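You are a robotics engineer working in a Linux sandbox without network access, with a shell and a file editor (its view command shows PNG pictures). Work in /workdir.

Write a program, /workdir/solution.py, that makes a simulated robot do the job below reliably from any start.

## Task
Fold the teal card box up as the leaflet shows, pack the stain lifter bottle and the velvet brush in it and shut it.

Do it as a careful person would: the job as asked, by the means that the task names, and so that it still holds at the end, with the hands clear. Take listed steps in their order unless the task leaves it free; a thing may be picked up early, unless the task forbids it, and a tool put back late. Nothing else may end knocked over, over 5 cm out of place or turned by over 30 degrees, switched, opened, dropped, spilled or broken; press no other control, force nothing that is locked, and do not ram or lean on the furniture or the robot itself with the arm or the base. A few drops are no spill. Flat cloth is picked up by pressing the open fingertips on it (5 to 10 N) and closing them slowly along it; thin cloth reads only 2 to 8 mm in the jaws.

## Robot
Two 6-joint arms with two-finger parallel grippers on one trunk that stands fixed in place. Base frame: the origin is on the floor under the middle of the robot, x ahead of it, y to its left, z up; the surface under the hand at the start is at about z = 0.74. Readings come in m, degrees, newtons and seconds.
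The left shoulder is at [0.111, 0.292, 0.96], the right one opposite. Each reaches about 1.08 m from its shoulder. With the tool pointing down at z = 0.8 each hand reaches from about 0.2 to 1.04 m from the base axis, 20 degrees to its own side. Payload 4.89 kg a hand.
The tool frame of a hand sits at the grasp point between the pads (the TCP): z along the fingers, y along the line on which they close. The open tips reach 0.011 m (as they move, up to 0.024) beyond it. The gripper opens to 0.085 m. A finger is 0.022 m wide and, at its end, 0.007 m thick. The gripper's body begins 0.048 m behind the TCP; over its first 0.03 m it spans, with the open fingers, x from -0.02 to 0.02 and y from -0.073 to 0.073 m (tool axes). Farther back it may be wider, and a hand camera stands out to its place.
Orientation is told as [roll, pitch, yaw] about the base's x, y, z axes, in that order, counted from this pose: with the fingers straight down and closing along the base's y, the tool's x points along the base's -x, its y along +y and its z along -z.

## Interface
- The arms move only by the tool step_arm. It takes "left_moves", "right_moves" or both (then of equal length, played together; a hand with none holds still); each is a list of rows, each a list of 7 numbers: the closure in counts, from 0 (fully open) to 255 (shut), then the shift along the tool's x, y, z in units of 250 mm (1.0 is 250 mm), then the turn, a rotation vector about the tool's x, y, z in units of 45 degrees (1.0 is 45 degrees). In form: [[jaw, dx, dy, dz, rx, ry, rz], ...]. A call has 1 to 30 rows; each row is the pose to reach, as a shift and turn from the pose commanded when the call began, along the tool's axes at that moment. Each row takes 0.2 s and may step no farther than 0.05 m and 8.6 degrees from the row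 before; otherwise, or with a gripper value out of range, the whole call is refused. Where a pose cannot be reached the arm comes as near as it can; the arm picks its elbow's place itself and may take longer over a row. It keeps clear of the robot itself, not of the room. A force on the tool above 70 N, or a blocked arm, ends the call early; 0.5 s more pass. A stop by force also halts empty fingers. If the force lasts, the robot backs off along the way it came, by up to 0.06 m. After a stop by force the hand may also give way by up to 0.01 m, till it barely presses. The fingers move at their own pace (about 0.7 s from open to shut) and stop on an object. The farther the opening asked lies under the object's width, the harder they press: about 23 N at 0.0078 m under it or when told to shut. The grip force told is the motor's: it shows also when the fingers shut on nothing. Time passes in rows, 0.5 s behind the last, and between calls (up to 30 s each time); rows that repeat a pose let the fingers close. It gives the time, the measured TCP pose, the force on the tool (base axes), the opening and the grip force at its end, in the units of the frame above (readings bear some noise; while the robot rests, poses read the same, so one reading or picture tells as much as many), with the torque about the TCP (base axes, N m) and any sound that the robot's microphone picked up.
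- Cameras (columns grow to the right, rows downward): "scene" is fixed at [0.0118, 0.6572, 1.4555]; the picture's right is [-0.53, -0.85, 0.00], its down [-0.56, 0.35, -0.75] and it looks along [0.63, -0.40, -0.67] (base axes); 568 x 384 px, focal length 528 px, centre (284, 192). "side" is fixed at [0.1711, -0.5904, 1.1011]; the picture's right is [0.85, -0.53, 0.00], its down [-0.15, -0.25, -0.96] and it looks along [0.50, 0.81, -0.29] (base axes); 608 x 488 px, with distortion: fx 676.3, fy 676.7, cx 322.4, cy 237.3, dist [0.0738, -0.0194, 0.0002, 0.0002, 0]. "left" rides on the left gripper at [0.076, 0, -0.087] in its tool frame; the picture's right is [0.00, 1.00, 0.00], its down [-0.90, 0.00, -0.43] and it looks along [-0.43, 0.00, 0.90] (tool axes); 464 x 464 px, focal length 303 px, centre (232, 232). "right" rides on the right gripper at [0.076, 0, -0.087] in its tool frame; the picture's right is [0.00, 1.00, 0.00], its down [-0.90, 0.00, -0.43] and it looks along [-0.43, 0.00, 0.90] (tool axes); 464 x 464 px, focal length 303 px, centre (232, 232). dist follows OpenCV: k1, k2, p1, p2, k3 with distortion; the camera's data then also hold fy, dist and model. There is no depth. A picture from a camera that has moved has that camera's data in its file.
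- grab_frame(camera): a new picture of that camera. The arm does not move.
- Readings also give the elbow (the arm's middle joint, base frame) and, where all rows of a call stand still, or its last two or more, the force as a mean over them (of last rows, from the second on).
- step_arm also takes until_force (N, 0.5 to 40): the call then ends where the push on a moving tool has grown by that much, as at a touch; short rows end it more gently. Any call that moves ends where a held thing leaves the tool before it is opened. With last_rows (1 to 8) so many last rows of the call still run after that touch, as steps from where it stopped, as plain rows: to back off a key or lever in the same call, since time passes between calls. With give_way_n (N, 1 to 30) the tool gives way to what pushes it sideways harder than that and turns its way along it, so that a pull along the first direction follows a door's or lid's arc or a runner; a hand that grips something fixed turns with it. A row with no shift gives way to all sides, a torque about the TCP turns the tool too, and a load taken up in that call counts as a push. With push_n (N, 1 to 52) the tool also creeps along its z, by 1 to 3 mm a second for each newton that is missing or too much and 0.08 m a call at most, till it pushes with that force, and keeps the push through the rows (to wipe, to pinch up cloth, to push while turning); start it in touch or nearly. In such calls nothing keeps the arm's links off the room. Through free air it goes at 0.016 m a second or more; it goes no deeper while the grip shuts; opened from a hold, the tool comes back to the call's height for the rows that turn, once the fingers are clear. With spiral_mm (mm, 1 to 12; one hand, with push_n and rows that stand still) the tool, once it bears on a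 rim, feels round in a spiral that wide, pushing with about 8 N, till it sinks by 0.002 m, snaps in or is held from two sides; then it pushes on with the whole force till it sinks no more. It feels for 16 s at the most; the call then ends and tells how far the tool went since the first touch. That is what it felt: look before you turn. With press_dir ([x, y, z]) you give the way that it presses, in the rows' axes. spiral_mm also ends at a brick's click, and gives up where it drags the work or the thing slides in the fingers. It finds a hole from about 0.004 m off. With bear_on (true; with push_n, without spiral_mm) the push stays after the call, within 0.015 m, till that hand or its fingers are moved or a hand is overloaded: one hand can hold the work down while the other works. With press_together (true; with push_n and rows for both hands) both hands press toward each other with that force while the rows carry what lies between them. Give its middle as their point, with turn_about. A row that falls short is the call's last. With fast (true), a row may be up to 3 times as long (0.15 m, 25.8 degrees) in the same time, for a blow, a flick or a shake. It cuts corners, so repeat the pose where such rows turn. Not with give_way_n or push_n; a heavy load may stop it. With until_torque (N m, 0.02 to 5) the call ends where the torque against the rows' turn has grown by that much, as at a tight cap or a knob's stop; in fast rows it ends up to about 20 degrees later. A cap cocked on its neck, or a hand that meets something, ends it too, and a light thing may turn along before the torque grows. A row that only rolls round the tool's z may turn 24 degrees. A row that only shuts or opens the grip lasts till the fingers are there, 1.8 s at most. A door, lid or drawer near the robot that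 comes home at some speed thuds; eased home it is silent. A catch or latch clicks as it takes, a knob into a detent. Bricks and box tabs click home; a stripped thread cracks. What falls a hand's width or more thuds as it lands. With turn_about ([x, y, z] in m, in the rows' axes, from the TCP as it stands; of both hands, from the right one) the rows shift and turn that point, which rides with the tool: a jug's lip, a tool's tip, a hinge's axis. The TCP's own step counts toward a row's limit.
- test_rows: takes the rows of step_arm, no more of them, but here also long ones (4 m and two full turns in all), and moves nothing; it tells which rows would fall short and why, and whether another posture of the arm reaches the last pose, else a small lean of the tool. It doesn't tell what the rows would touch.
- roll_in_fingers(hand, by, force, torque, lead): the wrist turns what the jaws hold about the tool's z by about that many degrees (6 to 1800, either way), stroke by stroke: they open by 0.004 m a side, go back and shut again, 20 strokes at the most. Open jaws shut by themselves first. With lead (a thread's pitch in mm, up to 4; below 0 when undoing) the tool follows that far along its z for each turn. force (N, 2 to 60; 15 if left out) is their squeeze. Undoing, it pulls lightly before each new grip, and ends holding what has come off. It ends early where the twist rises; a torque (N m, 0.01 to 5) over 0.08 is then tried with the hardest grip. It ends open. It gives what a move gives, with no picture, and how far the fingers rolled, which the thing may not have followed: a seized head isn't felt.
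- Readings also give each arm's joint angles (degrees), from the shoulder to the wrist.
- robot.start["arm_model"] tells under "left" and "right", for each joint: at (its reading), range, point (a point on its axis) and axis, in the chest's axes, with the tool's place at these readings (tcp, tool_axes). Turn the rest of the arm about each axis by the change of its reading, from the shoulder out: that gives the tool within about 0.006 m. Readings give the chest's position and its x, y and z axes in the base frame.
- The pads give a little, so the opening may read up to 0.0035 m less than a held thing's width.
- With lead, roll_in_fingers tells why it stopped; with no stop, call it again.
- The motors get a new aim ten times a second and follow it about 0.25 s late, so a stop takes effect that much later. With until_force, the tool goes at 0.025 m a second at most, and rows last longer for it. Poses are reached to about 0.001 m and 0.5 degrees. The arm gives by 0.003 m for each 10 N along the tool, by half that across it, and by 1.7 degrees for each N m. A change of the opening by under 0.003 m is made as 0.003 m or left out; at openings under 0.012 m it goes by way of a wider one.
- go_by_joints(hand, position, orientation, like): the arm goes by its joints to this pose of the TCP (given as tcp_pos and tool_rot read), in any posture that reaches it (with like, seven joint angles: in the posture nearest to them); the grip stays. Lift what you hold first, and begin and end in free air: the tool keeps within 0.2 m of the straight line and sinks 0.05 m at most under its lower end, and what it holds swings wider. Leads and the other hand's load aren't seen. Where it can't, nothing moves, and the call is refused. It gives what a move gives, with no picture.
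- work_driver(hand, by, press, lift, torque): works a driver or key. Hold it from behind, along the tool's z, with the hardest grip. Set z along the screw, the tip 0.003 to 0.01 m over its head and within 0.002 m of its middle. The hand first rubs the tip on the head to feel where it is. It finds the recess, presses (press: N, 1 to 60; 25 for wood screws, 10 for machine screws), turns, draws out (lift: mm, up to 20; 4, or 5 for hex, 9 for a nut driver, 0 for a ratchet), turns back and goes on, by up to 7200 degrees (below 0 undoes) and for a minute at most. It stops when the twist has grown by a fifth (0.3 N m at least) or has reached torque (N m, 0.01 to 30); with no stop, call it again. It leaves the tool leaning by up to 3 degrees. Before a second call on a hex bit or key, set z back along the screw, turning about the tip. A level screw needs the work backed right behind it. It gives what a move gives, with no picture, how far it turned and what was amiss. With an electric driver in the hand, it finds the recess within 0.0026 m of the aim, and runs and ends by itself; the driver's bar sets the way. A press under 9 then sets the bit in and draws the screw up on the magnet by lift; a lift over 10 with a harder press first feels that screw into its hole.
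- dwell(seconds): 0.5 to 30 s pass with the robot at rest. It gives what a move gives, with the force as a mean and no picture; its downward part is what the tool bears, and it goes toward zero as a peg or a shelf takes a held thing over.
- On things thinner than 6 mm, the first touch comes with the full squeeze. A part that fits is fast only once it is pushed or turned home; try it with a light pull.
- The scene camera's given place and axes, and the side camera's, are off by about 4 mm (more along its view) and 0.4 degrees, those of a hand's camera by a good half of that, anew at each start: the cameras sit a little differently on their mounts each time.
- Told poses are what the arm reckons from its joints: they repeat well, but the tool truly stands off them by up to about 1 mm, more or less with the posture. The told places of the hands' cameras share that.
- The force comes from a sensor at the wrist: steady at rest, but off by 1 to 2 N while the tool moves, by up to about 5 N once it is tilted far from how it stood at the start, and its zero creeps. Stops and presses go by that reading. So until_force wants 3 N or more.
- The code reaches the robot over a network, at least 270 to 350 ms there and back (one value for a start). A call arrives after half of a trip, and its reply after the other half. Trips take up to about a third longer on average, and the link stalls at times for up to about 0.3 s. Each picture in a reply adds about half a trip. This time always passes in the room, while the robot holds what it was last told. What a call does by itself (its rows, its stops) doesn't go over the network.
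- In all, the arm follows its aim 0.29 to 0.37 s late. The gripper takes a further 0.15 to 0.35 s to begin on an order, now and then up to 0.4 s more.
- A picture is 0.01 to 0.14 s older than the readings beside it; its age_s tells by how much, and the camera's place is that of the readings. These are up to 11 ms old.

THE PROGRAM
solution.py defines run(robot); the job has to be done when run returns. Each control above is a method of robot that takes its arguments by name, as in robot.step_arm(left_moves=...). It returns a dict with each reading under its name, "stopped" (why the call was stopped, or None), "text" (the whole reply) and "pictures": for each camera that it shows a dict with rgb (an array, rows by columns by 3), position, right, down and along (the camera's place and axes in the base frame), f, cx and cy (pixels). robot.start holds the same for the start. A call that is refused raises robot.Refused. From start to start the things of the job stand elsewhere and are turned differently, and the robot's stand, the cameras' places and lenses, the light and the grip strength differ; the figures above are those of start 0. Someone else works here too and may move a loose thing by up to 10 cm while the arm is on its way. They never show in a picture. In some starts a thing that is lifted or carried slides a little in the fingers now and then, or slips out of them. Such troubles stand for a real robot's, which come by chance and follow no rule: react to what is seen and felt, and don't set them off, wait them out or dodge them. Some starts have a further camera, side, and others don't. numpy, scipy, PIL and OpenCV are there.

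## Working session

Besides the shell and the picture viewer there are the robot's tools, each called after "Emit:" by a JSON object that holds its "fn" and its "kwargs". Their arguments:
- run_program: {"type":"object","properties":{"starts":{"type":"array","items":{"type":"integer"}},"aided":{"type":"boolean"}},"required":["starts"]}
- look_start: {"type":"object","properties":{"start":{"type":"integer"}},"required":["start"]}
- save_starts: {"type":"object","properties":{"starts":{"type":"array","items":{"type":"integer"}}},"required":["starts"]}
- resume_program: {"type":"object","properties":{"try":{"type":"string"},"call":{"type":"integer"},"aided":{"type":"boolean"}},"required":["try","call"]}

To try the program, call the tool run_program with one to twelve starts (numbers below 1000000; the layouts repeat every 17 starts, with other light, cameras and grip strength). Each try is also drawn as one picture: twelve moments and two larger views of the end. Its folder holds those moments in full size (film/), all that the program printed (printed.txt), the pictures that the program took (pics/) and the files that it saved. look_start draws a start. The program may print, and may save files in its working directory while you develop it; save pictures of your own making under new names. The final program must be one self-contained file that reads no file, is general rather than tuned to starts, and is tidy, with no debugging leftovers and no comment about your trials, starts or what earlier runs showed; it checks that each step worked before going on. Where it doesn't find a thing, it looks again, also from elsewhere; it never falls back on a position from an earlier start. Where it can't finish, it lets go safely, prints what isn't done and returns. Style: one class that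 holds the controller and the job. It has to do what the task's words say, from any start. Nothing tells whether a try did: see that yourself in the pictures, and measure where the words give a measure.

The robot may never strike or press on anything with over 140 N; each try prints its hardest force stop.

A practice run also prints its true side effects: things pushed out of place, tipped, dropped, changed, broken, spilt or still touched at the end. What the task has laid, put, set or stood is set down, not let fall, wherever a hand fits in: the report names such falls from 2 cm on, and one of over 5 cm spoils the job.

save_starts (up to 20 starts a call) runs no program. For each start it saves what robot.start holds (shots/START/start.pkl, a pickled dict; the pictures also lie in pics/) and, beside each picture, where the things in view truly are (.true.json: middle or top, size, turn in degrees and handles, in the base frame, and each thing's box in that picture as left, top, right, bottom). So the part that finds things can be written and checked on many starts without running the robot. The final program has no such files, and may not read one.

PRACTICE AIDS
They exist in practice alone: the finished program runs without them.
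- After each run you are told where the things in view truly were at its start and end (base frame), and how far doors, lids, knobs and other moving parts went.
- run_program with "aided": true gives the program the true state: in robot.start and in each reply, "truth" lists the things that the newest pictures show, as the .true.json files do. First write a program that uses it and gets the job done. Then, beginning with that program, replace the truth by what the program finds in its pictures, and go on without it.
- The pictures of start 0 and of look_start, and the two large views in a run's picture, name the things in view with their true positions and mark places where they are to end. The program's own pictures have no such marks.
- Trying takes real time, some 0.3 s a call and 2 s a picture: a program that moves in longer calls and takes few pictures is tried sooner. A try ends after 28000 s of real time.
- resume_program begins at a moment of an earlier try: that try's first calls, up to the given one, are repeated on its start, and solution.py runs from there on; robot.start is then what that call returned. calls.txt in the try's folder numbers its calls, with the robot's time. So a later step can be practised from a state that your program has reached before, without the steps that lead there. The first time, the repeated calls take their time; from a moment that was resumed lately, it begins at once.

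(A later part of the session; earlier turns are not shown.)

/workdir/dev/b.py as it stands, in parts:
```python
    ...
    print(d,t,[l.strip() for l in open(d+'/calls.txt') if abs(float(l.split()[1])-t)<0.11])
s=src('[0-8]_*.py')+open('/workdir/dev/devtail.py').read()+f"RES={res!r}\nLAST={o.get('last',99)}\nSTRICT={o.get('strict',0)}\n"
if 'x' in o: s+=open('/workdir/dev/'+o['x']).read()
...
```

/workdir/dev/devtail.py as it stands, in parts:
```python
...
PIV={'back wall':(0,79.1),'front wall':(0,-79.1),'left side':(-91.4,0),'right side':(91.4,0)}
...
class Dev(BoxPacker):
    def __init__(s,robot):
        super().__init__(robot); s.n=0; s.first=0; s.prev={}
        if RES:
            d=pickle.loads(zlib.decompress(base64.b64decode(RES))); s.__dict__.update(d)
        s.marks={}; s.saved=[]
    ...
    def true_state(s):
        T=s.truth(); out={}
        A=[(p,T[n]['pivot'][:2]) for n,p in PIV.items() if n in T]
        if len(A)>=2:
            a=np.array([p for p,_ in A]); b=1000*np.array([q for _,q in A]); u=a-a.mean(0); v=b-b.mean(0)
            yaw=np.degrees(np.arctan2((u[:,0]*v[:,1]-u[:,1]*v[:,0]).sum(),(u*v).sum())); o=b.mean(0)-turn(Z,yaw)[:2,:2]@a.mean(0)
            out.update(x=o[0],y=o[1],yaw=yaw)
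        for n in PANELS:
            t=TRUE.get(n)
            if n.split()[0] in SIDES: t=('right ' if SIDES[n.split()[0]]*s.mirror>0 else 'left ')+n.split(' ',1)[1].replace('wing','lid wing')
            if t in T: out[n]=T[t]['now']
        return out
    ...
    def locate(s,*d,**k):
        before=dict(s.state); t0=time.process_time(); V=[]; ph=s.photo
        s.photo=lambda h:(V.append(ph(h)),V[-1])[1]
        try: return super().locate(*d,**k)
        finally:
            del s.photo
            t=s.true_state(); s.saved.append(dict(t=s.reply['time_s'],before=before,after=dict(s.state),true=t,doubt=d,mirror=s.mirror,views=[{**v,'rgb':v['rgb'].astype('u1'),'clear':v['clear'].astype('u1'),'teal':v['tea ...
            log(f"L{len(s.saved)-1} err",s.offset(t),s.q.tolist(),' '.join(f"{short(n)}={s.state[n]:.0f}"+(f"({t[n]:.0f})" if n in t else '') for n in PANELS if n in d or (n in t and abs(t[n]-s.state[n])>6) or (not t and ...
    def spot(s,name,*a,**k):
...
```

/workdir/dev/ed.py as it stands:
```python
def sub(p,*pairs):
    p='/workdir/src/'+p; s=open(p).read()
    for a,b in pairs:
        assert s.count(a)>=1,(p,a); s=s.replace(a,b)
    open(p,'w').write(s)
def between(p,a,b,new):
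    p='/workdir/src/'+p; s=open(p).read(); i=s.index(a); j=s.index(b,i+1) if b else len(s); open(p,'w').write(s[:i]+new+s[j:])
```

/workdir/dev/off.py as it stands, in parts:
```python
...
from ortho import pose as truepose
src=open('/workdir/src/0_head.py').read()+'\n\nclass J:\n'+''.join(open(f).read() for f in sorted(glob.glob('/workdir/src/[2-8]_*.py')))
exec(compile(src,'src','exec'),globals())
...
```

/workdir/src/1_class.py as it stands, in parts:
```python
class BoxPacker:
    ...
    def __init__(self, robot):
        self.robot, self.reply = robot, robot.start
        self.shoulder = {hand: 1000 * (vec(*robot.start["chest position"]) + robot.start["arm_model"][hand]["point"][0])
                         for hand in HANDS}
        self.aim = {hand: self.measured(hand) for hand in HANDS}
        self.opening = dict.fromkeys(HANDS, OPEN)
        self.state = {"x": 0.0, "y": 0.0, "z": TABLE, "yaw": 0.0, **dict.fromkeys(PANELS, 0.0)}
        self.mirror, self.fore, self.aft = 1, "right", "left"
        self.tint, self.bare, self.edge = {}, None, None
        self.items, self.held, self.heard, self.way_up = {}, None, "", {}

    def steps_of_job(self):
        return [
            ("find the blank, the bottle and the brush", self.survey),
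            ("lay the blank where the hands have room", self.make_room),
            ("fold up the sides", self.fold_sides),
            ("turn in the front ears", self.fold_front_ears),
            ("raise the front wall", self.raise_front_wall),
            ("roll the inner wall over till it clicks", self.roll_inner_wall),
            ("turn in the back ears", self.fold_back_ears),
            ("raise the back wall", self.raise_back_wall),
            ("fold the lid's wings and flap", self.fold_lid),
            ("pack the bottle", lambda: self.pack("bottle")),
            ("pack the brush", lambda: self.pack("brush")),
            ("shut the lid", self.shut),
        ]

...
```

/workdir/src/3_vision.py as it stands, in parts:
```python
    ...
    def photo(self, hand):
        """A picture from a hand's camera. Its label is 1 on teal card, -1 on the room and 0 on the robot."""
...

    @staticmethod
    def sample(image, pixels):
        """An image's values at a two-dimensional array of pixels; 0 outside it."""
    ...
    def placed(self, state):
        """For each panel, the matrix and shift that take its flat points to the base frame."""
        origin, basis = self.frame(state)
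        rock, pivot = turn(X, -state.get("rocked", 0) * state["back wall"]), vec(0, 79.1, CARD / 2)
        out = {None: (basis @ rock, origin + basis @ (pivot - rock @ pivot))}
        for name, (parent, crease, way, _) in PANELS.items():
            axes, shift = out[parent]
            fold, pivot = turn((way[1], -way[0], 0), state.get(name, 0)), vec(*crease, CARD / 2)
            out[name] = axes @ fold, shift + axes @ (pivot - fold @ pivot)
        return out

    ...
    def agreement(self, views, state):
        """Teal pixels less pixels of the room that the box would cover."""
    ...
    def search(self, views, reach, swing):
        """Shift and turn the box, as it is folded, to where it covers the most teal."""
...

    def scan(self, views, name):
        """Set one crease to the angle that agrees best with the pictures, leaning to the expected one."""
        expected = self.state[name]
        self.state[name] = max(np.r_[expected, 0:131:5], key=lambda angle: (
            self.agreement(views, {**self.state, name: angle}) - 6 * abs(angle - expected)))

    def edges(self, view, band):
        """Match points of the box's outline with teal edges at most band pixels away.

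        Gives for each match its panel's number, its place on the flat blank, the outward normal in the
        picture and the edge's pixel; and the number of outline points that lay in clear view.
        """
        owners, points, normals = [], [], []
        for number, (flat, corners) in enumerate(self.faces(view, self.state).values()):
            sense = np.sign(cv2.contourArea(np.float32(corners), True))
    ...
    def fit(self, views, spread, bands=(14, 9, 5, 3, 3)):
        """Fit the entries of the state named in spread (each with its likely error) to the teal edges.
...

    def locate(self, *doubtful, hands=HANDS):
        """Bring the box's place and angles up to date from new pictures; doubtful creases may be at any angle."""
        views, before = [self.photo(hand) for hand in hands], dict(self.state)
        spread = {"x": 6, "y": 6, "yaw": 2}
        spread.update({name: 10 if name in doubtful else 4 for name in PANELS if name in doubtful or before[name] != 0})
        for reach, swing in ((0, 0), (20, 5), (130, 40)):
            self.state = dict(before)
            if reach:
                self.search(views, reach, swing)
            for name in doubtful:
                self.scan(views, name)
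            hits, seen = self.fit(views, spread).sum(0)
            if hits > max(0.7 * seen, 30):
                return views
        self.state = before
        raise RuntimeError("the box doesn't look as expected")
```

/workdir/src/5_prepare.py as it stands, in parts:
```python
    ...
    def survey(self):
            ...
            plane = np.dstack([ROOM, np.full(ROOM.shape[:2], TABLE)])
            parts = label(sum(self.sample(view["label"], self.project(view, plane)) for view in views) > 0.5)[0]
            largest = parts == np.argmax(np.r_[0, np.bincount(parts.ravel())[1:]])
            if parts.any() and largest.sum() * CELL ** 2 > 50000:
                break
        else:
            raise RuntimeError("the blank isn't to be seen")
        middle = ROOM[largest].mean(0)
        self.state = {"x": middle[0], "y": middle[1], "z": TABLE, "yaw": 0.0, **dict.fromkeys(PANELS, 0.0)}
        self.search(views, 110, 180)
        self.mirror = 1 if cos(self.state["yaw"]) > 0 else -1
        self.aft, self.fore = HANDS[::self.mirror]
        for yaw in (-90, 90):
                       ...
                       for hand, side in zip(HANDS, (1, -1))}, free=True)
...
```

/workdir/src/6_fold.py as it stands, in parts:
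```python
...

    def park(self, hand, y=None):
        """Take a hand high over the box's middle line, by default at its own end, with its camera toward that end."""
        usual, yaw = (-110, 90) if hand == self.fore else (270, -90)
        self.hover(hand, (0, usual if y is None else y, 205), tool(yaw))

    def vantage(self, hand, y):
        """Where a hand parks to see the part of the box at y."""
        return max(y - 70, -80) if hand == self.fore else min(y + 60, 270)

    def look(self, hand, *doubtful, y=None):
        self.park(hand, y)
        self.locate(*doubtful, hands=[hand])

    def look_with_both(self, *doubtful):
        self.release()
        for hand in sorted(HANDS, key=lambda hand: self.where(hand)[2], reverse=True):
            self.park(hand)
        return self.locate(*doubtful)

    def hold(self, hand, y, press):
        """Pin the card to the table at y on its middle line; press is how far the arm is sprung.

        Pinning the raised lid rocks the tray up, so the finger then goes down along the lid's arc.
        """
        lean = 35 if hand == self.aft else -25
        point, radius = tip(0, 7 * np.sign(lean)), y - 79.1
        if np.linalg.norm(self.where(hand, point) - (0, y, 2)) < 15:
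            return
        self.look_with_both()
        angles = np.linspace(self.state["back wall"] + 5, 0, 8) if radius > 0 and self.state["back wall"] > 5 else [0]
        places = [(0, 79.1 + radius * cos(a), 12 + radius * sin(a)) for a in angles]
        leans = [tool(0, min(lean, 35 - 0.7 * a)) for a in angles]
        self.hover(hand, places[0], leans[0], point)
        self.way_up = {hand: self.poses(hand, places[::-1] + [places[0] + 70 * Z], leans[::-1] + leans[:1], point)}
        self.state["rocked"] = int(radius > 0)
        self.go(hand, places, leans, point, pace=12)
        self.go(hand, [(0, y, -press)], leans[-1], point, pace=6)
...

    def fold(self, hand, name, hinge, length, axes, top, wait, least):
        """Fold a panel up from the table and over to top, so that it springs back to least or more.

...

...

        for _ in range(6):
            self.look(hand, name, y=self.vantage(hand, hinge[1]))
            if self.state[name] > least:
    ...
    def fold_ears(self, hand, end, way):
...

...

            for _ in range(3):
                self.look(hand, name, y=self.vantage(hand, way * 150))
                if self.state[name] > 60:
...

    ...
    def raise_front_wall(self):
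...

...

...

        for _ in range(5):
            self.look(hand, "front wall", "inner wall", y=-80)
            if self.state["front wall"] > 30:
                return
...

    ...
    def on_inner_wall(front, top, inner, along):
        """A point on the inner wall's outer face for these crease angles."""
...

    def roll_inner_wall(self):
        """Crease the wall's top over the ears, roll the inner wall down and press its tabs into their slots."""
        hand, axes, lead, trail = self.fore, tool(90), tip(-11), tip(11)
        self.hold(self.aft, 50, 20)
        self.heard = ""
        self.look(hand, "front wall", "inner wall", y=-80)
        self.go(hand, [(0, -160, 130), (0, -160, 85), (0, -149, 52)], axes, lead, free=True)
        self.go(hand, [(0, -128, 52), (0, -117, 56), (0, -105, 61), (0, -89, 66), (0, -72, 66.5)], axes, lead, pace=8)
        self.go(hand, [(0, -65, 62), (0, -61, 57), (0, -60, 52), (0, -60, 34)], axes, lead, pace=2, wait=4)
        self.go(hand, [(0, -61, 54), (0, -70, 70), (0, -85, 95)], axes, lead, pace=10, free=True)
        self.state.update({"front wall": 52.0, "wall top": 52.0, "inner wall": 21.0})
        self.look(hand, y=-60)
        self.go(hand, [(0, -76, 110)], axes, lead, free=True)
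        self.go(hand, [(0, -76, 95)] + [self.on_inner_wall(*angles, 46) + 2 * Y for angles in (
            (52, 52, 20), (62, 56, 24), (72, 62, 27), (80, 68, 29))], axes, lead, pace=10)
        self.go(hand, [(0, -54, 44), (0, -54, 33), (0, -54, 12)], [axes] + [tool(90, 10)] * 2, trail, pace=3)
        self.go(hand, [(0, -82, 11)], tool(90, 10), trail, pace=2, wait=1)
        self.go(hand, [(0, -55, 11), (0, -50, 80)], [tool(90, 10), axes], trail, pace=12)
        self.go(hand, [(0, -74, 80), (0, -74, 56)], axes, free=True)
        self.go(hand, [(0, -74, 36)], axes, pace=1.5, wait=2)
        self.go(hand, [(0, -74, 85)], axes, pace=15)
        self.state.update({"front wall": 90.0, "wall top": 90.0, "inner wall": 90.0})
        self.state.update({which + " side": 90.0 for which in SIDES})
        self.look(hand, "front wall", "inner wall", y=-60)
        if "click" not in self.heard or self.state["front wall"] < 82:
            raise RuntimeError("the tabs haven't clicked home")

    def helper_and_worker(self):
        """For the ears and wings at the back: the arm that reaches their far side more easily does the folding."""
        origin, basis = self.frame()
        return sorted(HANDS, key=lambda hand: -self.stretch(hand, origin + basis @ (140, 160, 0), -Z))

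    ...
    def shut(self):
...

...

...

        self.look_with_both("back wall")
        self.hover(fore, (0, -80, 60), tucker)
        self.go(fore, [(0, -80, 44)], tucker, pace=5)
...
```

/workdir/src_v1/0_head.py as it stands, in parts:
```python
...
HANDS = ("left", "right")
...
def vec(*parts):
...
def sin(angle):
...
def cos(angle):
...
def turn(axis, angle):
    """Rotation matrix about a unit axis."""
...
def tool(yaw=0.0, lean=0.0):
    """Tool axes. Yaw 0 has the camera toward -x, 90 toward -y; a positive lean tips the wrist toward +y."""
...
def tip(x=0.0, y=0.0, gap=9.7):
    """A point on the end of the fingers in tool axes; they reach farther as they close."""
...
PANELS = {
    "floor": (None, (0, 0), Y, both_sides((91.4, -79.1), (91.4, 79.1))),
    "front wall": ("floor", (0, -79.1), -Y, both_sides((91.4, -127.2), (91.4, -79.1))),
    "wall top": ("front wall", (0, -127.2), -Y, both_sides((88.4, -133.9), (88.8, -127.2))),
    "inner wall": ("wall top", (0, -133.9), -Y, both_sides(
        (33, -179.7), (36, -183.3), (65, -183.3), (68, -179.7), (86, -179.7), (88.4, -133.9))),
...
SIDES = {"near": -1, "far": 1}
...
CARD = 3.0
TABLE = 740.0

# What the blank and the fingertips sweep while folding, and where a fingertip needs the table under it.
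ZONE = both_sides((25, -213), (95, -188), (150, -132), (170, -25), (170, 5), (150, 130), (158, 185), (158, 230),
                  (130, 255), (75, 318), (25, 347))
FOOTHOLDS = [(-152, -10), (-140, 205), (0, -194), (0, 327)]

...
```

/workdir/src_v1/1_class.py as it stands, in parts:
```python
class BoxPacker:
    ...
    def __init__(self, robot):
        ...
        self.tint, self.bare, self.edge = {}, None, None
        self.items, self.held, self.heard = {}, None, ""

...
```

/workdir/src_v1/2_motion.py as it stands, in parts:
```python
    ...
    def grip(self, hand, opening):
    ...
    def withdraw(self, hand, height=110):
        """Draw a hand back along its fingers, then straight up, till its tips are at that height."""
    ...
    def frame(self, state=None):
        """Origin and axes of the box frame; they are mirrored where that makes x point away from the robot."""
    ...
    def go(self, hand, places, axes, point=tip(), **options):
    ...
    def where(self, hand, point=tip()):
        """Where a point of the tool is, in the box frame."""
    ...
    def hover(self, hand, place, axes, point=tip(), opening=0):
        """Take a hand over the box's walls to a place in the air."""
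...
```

```bash
cd /workdir && python3 - <<'E'
import sys; sys.path.insert(0,'/workdir/dev')
from ed import *
sub('1_class.py',('self.items, self.held, self.heard, self.way_up = {}, None, "", {}','self.items, self.held, self.heard = {}, None, ""'),
('''            ("pack the bottle"''','''            ("set the tray back on its floor", self.set_upright),
            ("pack the bottle"'''),
('self.state = {"x": 0.0, "y": 0.0, "z": TABLE, "yaw": 0.0, **dict.fromkeys(PANELS, 0.0)}','self.state = dict(FLAT)'))
sub('5_prepare.py',('self.state = {"x": middle[0], "y": middle[1], "z": TABLE, "yaw": 0.0, **dict.fromkeys(PANELS, 0.0)}','self.state = {**FLAT, "x": middle[0], "y": middle[1]}'))
sub('0_head.py',('TABLE = 740.0\n','''TABLE = 740.0
# The box's place and crease angles; "rocked" is 1 while the lid lies on the table and the tray stands up instead.
FLAT = {"x": 0.0, "y": 0.0, "z": TABLE, "yaw": 0.0, "rocked": 0, **dict.fromkeys(PANELS, 0.0)}
# The ways in which the front wall's three panels come to rest: raised, creased at the top, and rolled in.
ROLL = [dict(zip(("front wall", "wall top", "inner wall"), angles)) for angles in ((45, 7, 19), (52, 50, 20), (90, 90, 90))]
'''))
sub('3_vision.py',('-state.get("rocked", 0) *','-state["rocked"] *'))
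between('3_vision.py','    def scan(','    def edges(','''    def scan(self, views, options):
        """Adopt the set of crease angles that agrees best with the pictures, leaning to the expected one."""
        self.state.update(max(options, key=lambda angles: self.agreement(views, {**self.state, **angles})
                              - 6 * sum(abs(angle - self.state[name]) for name, angle in angles.items())))

''')
between('3_vision.py','    def locate(',None,'''    def locate(self, *doubtful, hands=HANDS, options=({},)):
        """Bring the box's place and angles up to date from new pictures, and return those.

        The doubtful creases may be at any angle; options are sets of angles of which one holds.
        """
        views, before = [self.photo(hand) for hand in hands], dict(self.state)
        ways = [before["rocked"], 1 - before["rocked"]] if before["back wall"] > 5 else [before["rocked"]]
        for (reach, swing), rocked in product(((0, 0), (20, 5), (130, 40)), ways):
            self.state = {**before, "rocked": rocked}
            if reach:
                self.search(views, reach, swing)
            self.scan(views, options)
            for name in doubtful:
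                self.scan(views, [{name: angle} for angle in (self.state[name], *range(0, 131, 5))])
            spread = {name: 10 if name in doubtful else 4 for name in PANELS if name in doubtful or self.state[name] != 0}
            hits, seen = self.fit(views, {"x": 6, "y": 6, "yaw": 2, **spread}).sum(0)
            if hits > max(0.7 * seen, 30):
                return views
        self.state = before
        raise RuntimeError("the box doesn't look as expected")
''')
between('6_fold.py','    def park(','    def fold(self','''    def park(self, hand, y=None):
        """Take a hand high over the box's middle line, by default to where its camera is over its own end."""
        (origin, basis), placed = self.frame(), self.placed(self.state)
        ys = [(placed[name][0] @ (*corner, 0) + placed[name][1] - origin) @ basis[:, 1]
              for name, panel in PANELS.items() for corner in panel[3]]
        usual, yaw = (min(ys) + 85, 90) if hand == self.fore else (max(max(ys) - 45, min(ys) + 310), -90)
        self.hover(hand, (0, usual if y is None else y, 205), tool(yaw))

    def look(self, hand, *doubtful, y=None, **options):
        self.park(hand, y)
        return self.locate(*doubtful, hands=[hand], **options)

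    def look_at(self, hand, name, y):
        """Look at a panel at y; the fore hand has to go along the box for those at the back."""
        self.look(hand, name, y=y - 70 if hand == self.fore and y > 100 else None)

    def look_with_both(self, *doubtful):
        for hand in HANDS:
            self.withdraw(hand, 85)
        for hand in sorted(HANDS, key=lambda hand: abs(self.where(hand)[1] - 100)):
            self.park(hand)
        return self.locate(*doubtful)

    def hold(self, hand, y, press):
        """Pin the card to the table at y on its middle line; press is how far the arm is sprung."""
        axes, point = (tool(0, 35), tip(0, 7)) if hand == self.aft else (tool(0, -25), tip(0, -7))
        if np.linalg.norm(self.where(hand, point) - (0, y, 2)) < 15:
            return
        self.look_with_both()
        radius = y - 79.1
        slope = self.state["back wall"] * (1 - self.state["rocked"] if radius > 0 else 0)
        self.hover(hand, (0, 79.1 + radius * cos(slope), 14 + radius * sin(slope)), axes, point)
        self.go(hand, [(0, y, -press)], axes, point, pace=6)
        self.state["rocked"] = int(radius > 0)

''')
sub('6_fold.py',('self.look(hand, name, y=self.vantage(hand, hinge[1]))','self.look_at(hand, name, hinge[1])'),
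('self.look(hand, name, y=self.vantage(hand, way * 150))','self.look_at(hand, name, way * 150)'),
('''            self.look(hand, "front wall", "inner wall", y=-80)
            if self.state["front wall"] > 30''','''            self.look(hand, "front wall", "inner wall")
            if self.state["front wall"] > 30'''))
between('6_fold.py','    def roll_inner_wall','    def helper_and_worker','''    def roll_inner_wall(self):
        """Crease the wall's top over the ears, roll the inner wall down and press its tabs into their slots."""
        hand, axes, lead, trail = self.fore, tool(90), tip(-11), tip(11)
        for _ in range(6):
            self.hold(self.aft, 50, 20)
            self.look(hand, options=ROLL)
            if self.state["inner wall"] > 60 and self.heard.count("click") >= 2:
                return
            if self.state["wall top"] < 30:
                self.go(hand, [(0, -160, 130), (0, -160, 85), (0, -149, 52)], axes, lead, free=True)
                self.go(hand, [(0, -128, 52), (0, -117, 56), (0, -105, 61), (0, -89, 66), (0, -72, 66.5)], axes, lead, pace=8)
                self.go(hand, [(0, -65, 62), (0, -61, 57), (0, -60, 52), (0, -60, 34)], axes, lead, pace=2, wait=4)
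                self.go(hand, [(0, -61, 54), (0, -70, 70), (0, -85, 95)], axes, lead, pace=10, free=True)
                self.state.update(ROLL[1])
                continue
            if self.state["inner wall"] < 60:
                self.go(hand, [(0, -76, 110)], axes, lead, free=True)
                self.go(hand, [(0, -76, 95)] + [self.on_inner_wall(*angles, 46) + 2 * Y for angles in (
                    (52, 52, 20), (62, 56, 24), (72, 62, 27), (80, 68, 29))], axes, lead, pace=10)
            else:
                self.hover(hand, (0, -40, 50), axes, trail)
            self.go(hand, [(0, -54, 44), (0, -54, 33), (0, -54, 12)], [axes] + [tool(90, 10)] * 2, trail, pace=3)
            self.go(hand, [(0, -82, 11)], tool(90, 10), trail, pace=2, wait=1)
            self.go(hand, [(0, -55, 11), (0, -50, 80)], [tool(90, 10), axes], trail, pace=12)
            self.go(hand, [(0, -74, 80), (0, -74, 56)], axes, free=True)
            self.go(hand, [(0, -74, 36)], axes, pace=1.5, wait=2)
            self.go(hand, [(0, -74, 85)], axes, pace=15)
            self.state.update(ROLL[2], **{which + " side": 89.0 for which in SIDES})
        raise RuntimeError("the tabs haven't clicked home")

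''')
sub('6_fold.py',('''    @staticmethod
    def on_lid''','''    def set_upright(self):
        """Take the lid by a wing and swing it up, so that the tray comes down gently on its floor."""
        hand, crease, grasp = self.aft, vec(0, 79.1, 1.5), vec(-86, 225, 16)
        for _ in range(3):
            self.look_with_both("back wall")
            if not self.state["rocked"]:
                return
            angles = np.linspace(0, self.state["back wall"], 10)
            places = [crease + turn(X, a) @ (grasp + min(a / 5, 2) * Y - crease) for a in angles]
            leans = [tool(90, 45 - a) for a in angles]
            self.hover(hand, grasp, leans[0], opening=30)
            self.grip(hand, 0)
            self.go(hand, places, leans, pace=10)
            self.grip(hand, 30)
            self.go(hand, [places[-1] + 85 * Z], leans[-1], pace=20)
            self.state["rocked"] = 0
        raise RuntimeError("the tray doesn't come down")

    @staticmethod
    def on_lid'''),
('''        self.look_with_both("back wall")
        self.hover(fore, (0, -80, 60), tucker)''','''        self.look_with_both("back wall")
        self.hover(fore, (0, -80, 60), tucker)'''))
E
python3 - <<'E'
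s=open('/workdir/dev/devtail.py').read()
s=s.replace("s.__dict__.update(d)","s.__dict__.update(d); s.state.setdefault('rocked',0)")
s=s.replace("A=[(p,T[n]['pivot'][:2]) for n,p in PIV.items() if n in T]","A=[(p,T[n]['pivot'][:2]) for n,p in PIV.items() if n in T]\n        if 'front wall' in T and T['front wall']['pivot'][2]>.76: A=[(p,T[n]['pivot'][:2]) for n,p in (('back wall',(0,79.1)),('lid',(0,127)),('lid flap',(0,275.1))) if n in T]; out['rocked']=1\n        elif 'front wall' in T: out['rocked']=0")
s=s.replace("s.saved.append(dict(t=","s.saved.append(dict(kw=k,t=")
s=s.replace("""f'{time.process_time()-t0:.1f}s')""","""'R'*s.state['rocked']+'r'*t.get('rocked',0),f'{time.process_time()-t0:.1f}s')""")
open('/workdir/dev/devtail.py','w').write(s)
E
python3 dev/b.py strict=1 from=042:8
```

```text
/workdir/runs/042_start4 409.9 ['170 409.9 s step_arm']
```

Emit:
{"fn": "resume_program", "kwargs": {"try": "042_start4", "call": 170, "aided": true}}

```text
start 4: the program ran to its end; ended at 721 s after 130 calls; force stops 0; side effects: none; picture: runs/043_start4/film.png
truly, at the start (base frame, m): teal card box middle [0.632, 0.276, 0.741], turned -175.0 degrees; stain lifter bottle middle [0.557, 0.537, 0.75], turned 8.0 degrees; teal card box inside top [0.632, 0.274, 0.743], turned -175.0 degrees; velvet brush middle [0.729, -0.105, 0.751], turned 94.0 degrees; teal card box right front ear middle [0.507, 0.369, 0.741], turned to -0.0 degrees (shut 90.0, open 0.0); teal card box inner wall middle [0.617, 0.433, 0.741], turned to 0.0 degrees (shut 90.0, open 0.0); teal card box wall top middle [0.62, 0.406, 0.741], turned to -0.0 degrees (shut 90.0, open 0.0); teal card box front wall middle [0.622, 0.379, 0.741], turned to -0.0 degrees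 (shut 90.0, open 0.0); teal card box lid flap middle [0.66, -0.018, 0.741], turned to 0.0 degrees (shut 90.0, open 0.0); scrap tray middle [0.535, 0.715, 0.755], turned -90.0 degrees; teal card box right lid wing middle [0.546, 0.063, 0.741], turned to 0.0 degrees (shut 90.0, open 0.0); teal card box right side middle [0.517, 0.265, 0.741], turned to 0.0 degrees (shut 90.0, open 0.0); teal card box lid middle [0.651, 0.075, 0.741], turned to 0.0 degrees (shut 90.0, open 0.0); teal card box right back ear middle [0.527, 0.163, 0.741], turned to 0.0 degrees (shut 90.0, open 0.0); teal card box back wall middle [0.642, 0.173, 0.741], turned to -0.0 degrees (shut 90.0, open 0.0); teal card box left lid wing middle [0.756, 0.082, 0.741], turned to 0.0 degrees (shut 90.0, open 0.0)
truly, at the end (base frame, m): teal card box middle [0.623, 0.273, 0.741], turned -180.0 degrees; stain lifter bottle middle [0.655, 0.27, 0.753], turned -90.0 degrees; teal card box inside top [0.623, 0.271, 0.743], turned -180.0 degrees; velvet brush middle [0.589, 0.27, 0.754], turned -90.0 degrees; teal card box lid middle [0.623, 0.266, 0.786], turned to 95.0 degrees (shut 90.0, open 0.0); teal card box wall top middle [0.623, 0.349, 0.79], turned to 89.6 degrees (shut 90.0, open 0.0); teal card box inner wall middle [0.623, 0.345, 0.766], turned to 89.5 degrees (shut 90.0, open 0.0); teal card box back wall middle [0.623, 0.193, 0.766], turned to 87.5 degrees (shut 90.0, open 0.0); teal card box lid flap middle [0.623, 0.341, 0.763], turned to 84.7 degrees (shut 90.0, open 0.0); teal card box left lid wing middle [0.709, 0.268, 0.768], turned to 92.7 degrees (shut 90.0, open 0.0); teal card box right lid wing middle [0.536, 0.268, 0.768], turned to 90.1 degrees (shut 90.0, open 0.0); teal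 card box front wall middle [0.623, 0.352, 0.766], turned to 89.4 degrees (shut 90.0, open 0.0); teal card box left side middle [0.715, 0.273, 0.766], turned to 89.7 degrees (shut 90.0, open 0.0); teal card box right side middle [0.531, 0.273, 0.766], turned to 89.7 degrees (shut 90.0, open 0.0); teal card box left back ear middle [0.688, 0.197, 0.766], turned to 89.5 degrees (shut 90.0, open 0.0); teal card box right back ear middle [0.559, 0.197, 0.766], turned to 89.5 degrees (shut 90.0, open 0.0)
truly, parts that move: teal card box right front ear turns from 90 (shut) to 0 (open) degrees: -0 at the start, -0 to -0 on the way, -0 at the end; teal card box inner wall turns from 90 (shut) to 0 (open) degrees: 0 at the start, 0 to 89.5 on the way, 89.5 at the end; teal card box wall top turns from 90 (shut) to 0 (open) degrees: -0 at the start, -0 to 90.1 on the way, 89.6 at the end; teal card box front wall turns from 90 (shut) to 0 (open) degrees: -0 at the start, -0 to 89.4 on the way, 89.4 at the end; teal card box lid flap turns from 90 (shut) to 0 (open) degrees: 0 at the start, 0 to 120.8 on the way, 84.7 at the end; teal card box right lid wing turns from 90 (shut) to 0 (open) degrees: 0 at the start, 0 to 160.4 on the way, 90.1 at the end; teal card box right side turns from 90 (shut) to 0 (open) degrees: 0 at the start, 0 to 89.7 on the way, 89.7 at the end; teal card box lid turns from 90 (shut) to 0 (open) degrees: 0 at the start, -0.3 to 95 on the way, 95 at the end
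The box is folded, packed and shut.
```

```bash
cd /workdir; cat $(dev/L)/log.txt | cut -c1-160 | grep -v "^  .*\]   $" | sed 's/iw=[0-9]*(89)//'
```

```text
== 8 fold the lid's wings and flap 409.9
   411.4 B [ -0.2 112.5  84.7] f[-0.9  0.8 -0.9] ld=-0  
L0 err [ 0.7  0.6 -0. ] [[193, 193], [122, 124]]  Rr 0.3s
L1 err [0.2 1.1 0. ] [[149, 151]] nbe=96(90) nw=1(0) Rr 0.2s
   438.8 F [-124.5  200.8   23.2] f[-24.1  -5.2  10.8] bw=38 nw=36  
   440.1 F [-144.1  202.1   22.2] f[-0.1 -0.3  0.1] nw=13  
L2 err [-0.9  0.9  0.3] [[154, 156]] nbe=96(89) nw=13(13) Rr 0.2s
   458.2 F [-68.9 201.9  12.7] f[-2.4 -0.6  3.1] nw=160  
   460.5 F [-128.1  201.3   66. ] f[-0.7  0.  -0.2] nw=93  
L3 err [-0.6  1.6  0.2] [[146, 149]] nbe=96(89) nw=94(93) Rr 0.2s
L4 err [-0.3  1.4  0.2] [[145, 148]] nbe=96(89) fW=1(0) Rr 0.1s
   475.4 F [124.2 200.2  26.9] f[16.3 -3.1  8.3] bw=37 fW=42  
   476.7 F [143.6 201.8  22. ] f[-0.8 -0.3 -0.2] fW=18  
L5 err [-0.1  1.1  0.2] [[150, 153]] nbe=96(89) fW=12(17) Rr 0.2s
   496.7 F [ 69.5 201.3  12.3] f[-0.1 -1.6  3.8] fW=161  
   499.0 F [128.1 201.2  64.9] f[-0.6 -0.2 -0.5] fW=93  
L6 err [-0.9  1.   0.3] [[142, 146]] nbe=96(89) fW=94(93) Rr 0.2s
L7 err [ 0.9  1.2 -0. ] [[187, 187], [108, 110]] nbe=96(89) Rr 0.3s
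L8 err [0.5 1.  0. ] [[101, 102]] fl=0(0) nbe=96(89) Rr 0.1s
   531.4 B [  0.2 306.6  21.9] f[-0.   7.9  3.5] fl=56  
   532.7 B [  0.1 331.   21.6] f[-0.3  1.3  0.4] fl=26  
L9 err [-0.1  1.2  0.3] [[104, 106]] fl=27(26) nbe=96(89) Rr 0.2s
   544.6 B [  0.8 270.1  28.1] f[0.6 3.4 3.2] fl=121  
   546.9 B [  0.2 316.3  65.9] f[-0.9  0.9  0.2] fl=65  
L10 err [0.6 0.8 0. ] [[100, 101]] fl=67(65) nbe=96(89) Rr 0.2s
== 9 set the tray back on its floor 549.0
L11 err [-0.4  0.4  0.3] [[189, 189], [99, 102]] bw=37(37) nbe=96(89) Rr 0.3s
   566.1 B [-85.9 225.9  84.5] f[-0.9  1.  -1.4] g30   
   567.8 B [-86.6 224.8  16.1] f[-1.3  0.9 -1. ] g30   
   570.3 B [-86.6 224.8  16.3] f[-1.3  0.9 -1. ] g3 nw=90  
   575.0 B [-84.9 188.5 101.6] f[-0.5  1.6  0.2] g3   
   577.5 B [-84.9 188.4 101.7] f[-0.2  1.4  0.1] g30   
   579.4 B [-85.  188.4 186.7] f[-0.4  1.2  0. ] g30   
L12 err [ 0.7  1.2 -0.1] [[199, 199], [128, 131]] bw=38(38) nbe=96(89)  0.3s
== 10 pack the bottle 587.2
L13 err [0.7 1.7 0. ] [[172, 174], [123, 125]] iw=101(90) nbe=97(89)  0.2s
   599.1 F [ -64.8 -262.7  126.6] f[-0.9  0.4  0.2] g72   
spot bottle [558.5 536.2] 7.8 0.98 [ 1.5 -0.8] -0.2
   602.3 F [ -63.9 -263.5   32.6] f[-0.8  0.1  0.5] g72   
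   604.4 F [ -63.8 -264.6    1.5] f[-0.7 -0.5  0.3] g72   
   606.9 F [ -63.9 -264.6    1.7] f[-0.8 -0.6  0.4] g44   
   608.2 F [ -63.4 -264.6   18.4] f[-1.1 -0.3 -1. ] g44  bottle@[557. 536. 767.] y7.0 t0  
   613.0 F [31.7  1.8 73.9] f[-0.8 -0.6 -0.7] g44  bottle@[654. 270. 820.] y-90.0 t2  
   617.0 F [31.9  1.7  6.8] f[-0.8 -0.4  1.2] g44  bottle@[654. 270. 754.] y-90.0 t0  stopped in row 2 (left hand): the force on the tool changed by as much
   619.3 F [31.8  1.7  6.8] f[-0.7 -0.3  0.9] g53   
   621.6 F [ 31.7   1.3 128.1] f[-1.3 -0.3  0.3] g53   
== 11 pack the brush 621.6
L14 err [ 0.8  1.6 -0. ] [[178, 178], [123, 125]] iw=102(90) nbe=97(89)  0.3s
   635.3 B [101.7 377.6 128.3] f[-0.7  1.3  0.6] g66   
spot brush [ 728.9 -104.7] 94.9 0.95 [-0.1  0.3] 0.9
   638.2 B [104.9 376.4  32. ] f[-1.1  0.4  1.4] g66   
   640.4 B [105.8 377.    2.2] f[-0.7  1.   0.5] g66   
   642.9 B [105.8 376.7   2.5] f[-0.7  1.   0.5] g38   
   644.2 B [105.2 376.9  18.6] f[-0.5  1.1 -0.6] g38   brush@[ 729. -105.  767.] y95.0 t0  
   652.4 B [-33.1   1.7  71.5] f[-0.2  0.9  0.4] g38   brush@[590. 270. 820.] y-90.0 t1  
   656.0 B [-35.1   1.2   5.4] f[0.4 0.  2.5] g38   brush@[588. 271. 754.] y-90.0 t0  
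   658.3 B [-34.8   1.4   4.5] f[-0.8  0.5  0.5] g47   
   660.6 B [-34.2   2.1 128.1] f[-0.5  0.7  0.4] g47   
== 12 shut the lid 660.6
L15 err [ 0.9  1.5 -0. ] [[186, 187], [121, 124]] iw=101(90) bw=38(38) nbe=98(89)  0.3s
L16 err [ 1.1  1.7 -0.1] [[120, 123]] iw=101(90) nbe=98(89)  0.1s
   692.9 B [  0.3  10.6 101.7] f[-0.7  2.9  0.3] bw=90 ld=55  
   695.7 B [ 1.2  2.5 88.3] f[-2.2  0.8 -0.5] ld=66  
   698.0 F [ -0.2 -69.9  76.6] f[-0.9 -3.1  0. ] bw=85 ld=72 fl=108  
   700.0 B [ 1.1 -3.4 75.1] f[-2.6  3.3  1.9] F [  0.2 -74.8  52.8] f[-1.3 -2.7 -0.1] bw=87 ld=82 fl=104  
   701.5 F [  -0.3 -130.2  100.8] f[-1.3  0.4 -0.5] ld=83 fl=92  
   707.0 B [ 1.1 -7.1 55.7] f[-2.9  1.6 12.2] bw=88 ld=95 fl=85  
L17 err [ 0.9  0.6 -0.1] [[188, 188], [31, 31]] iw=101(90) ld=101(95) fl=86(85) nbe=98(90) fbe=96(90)  0.4s
```

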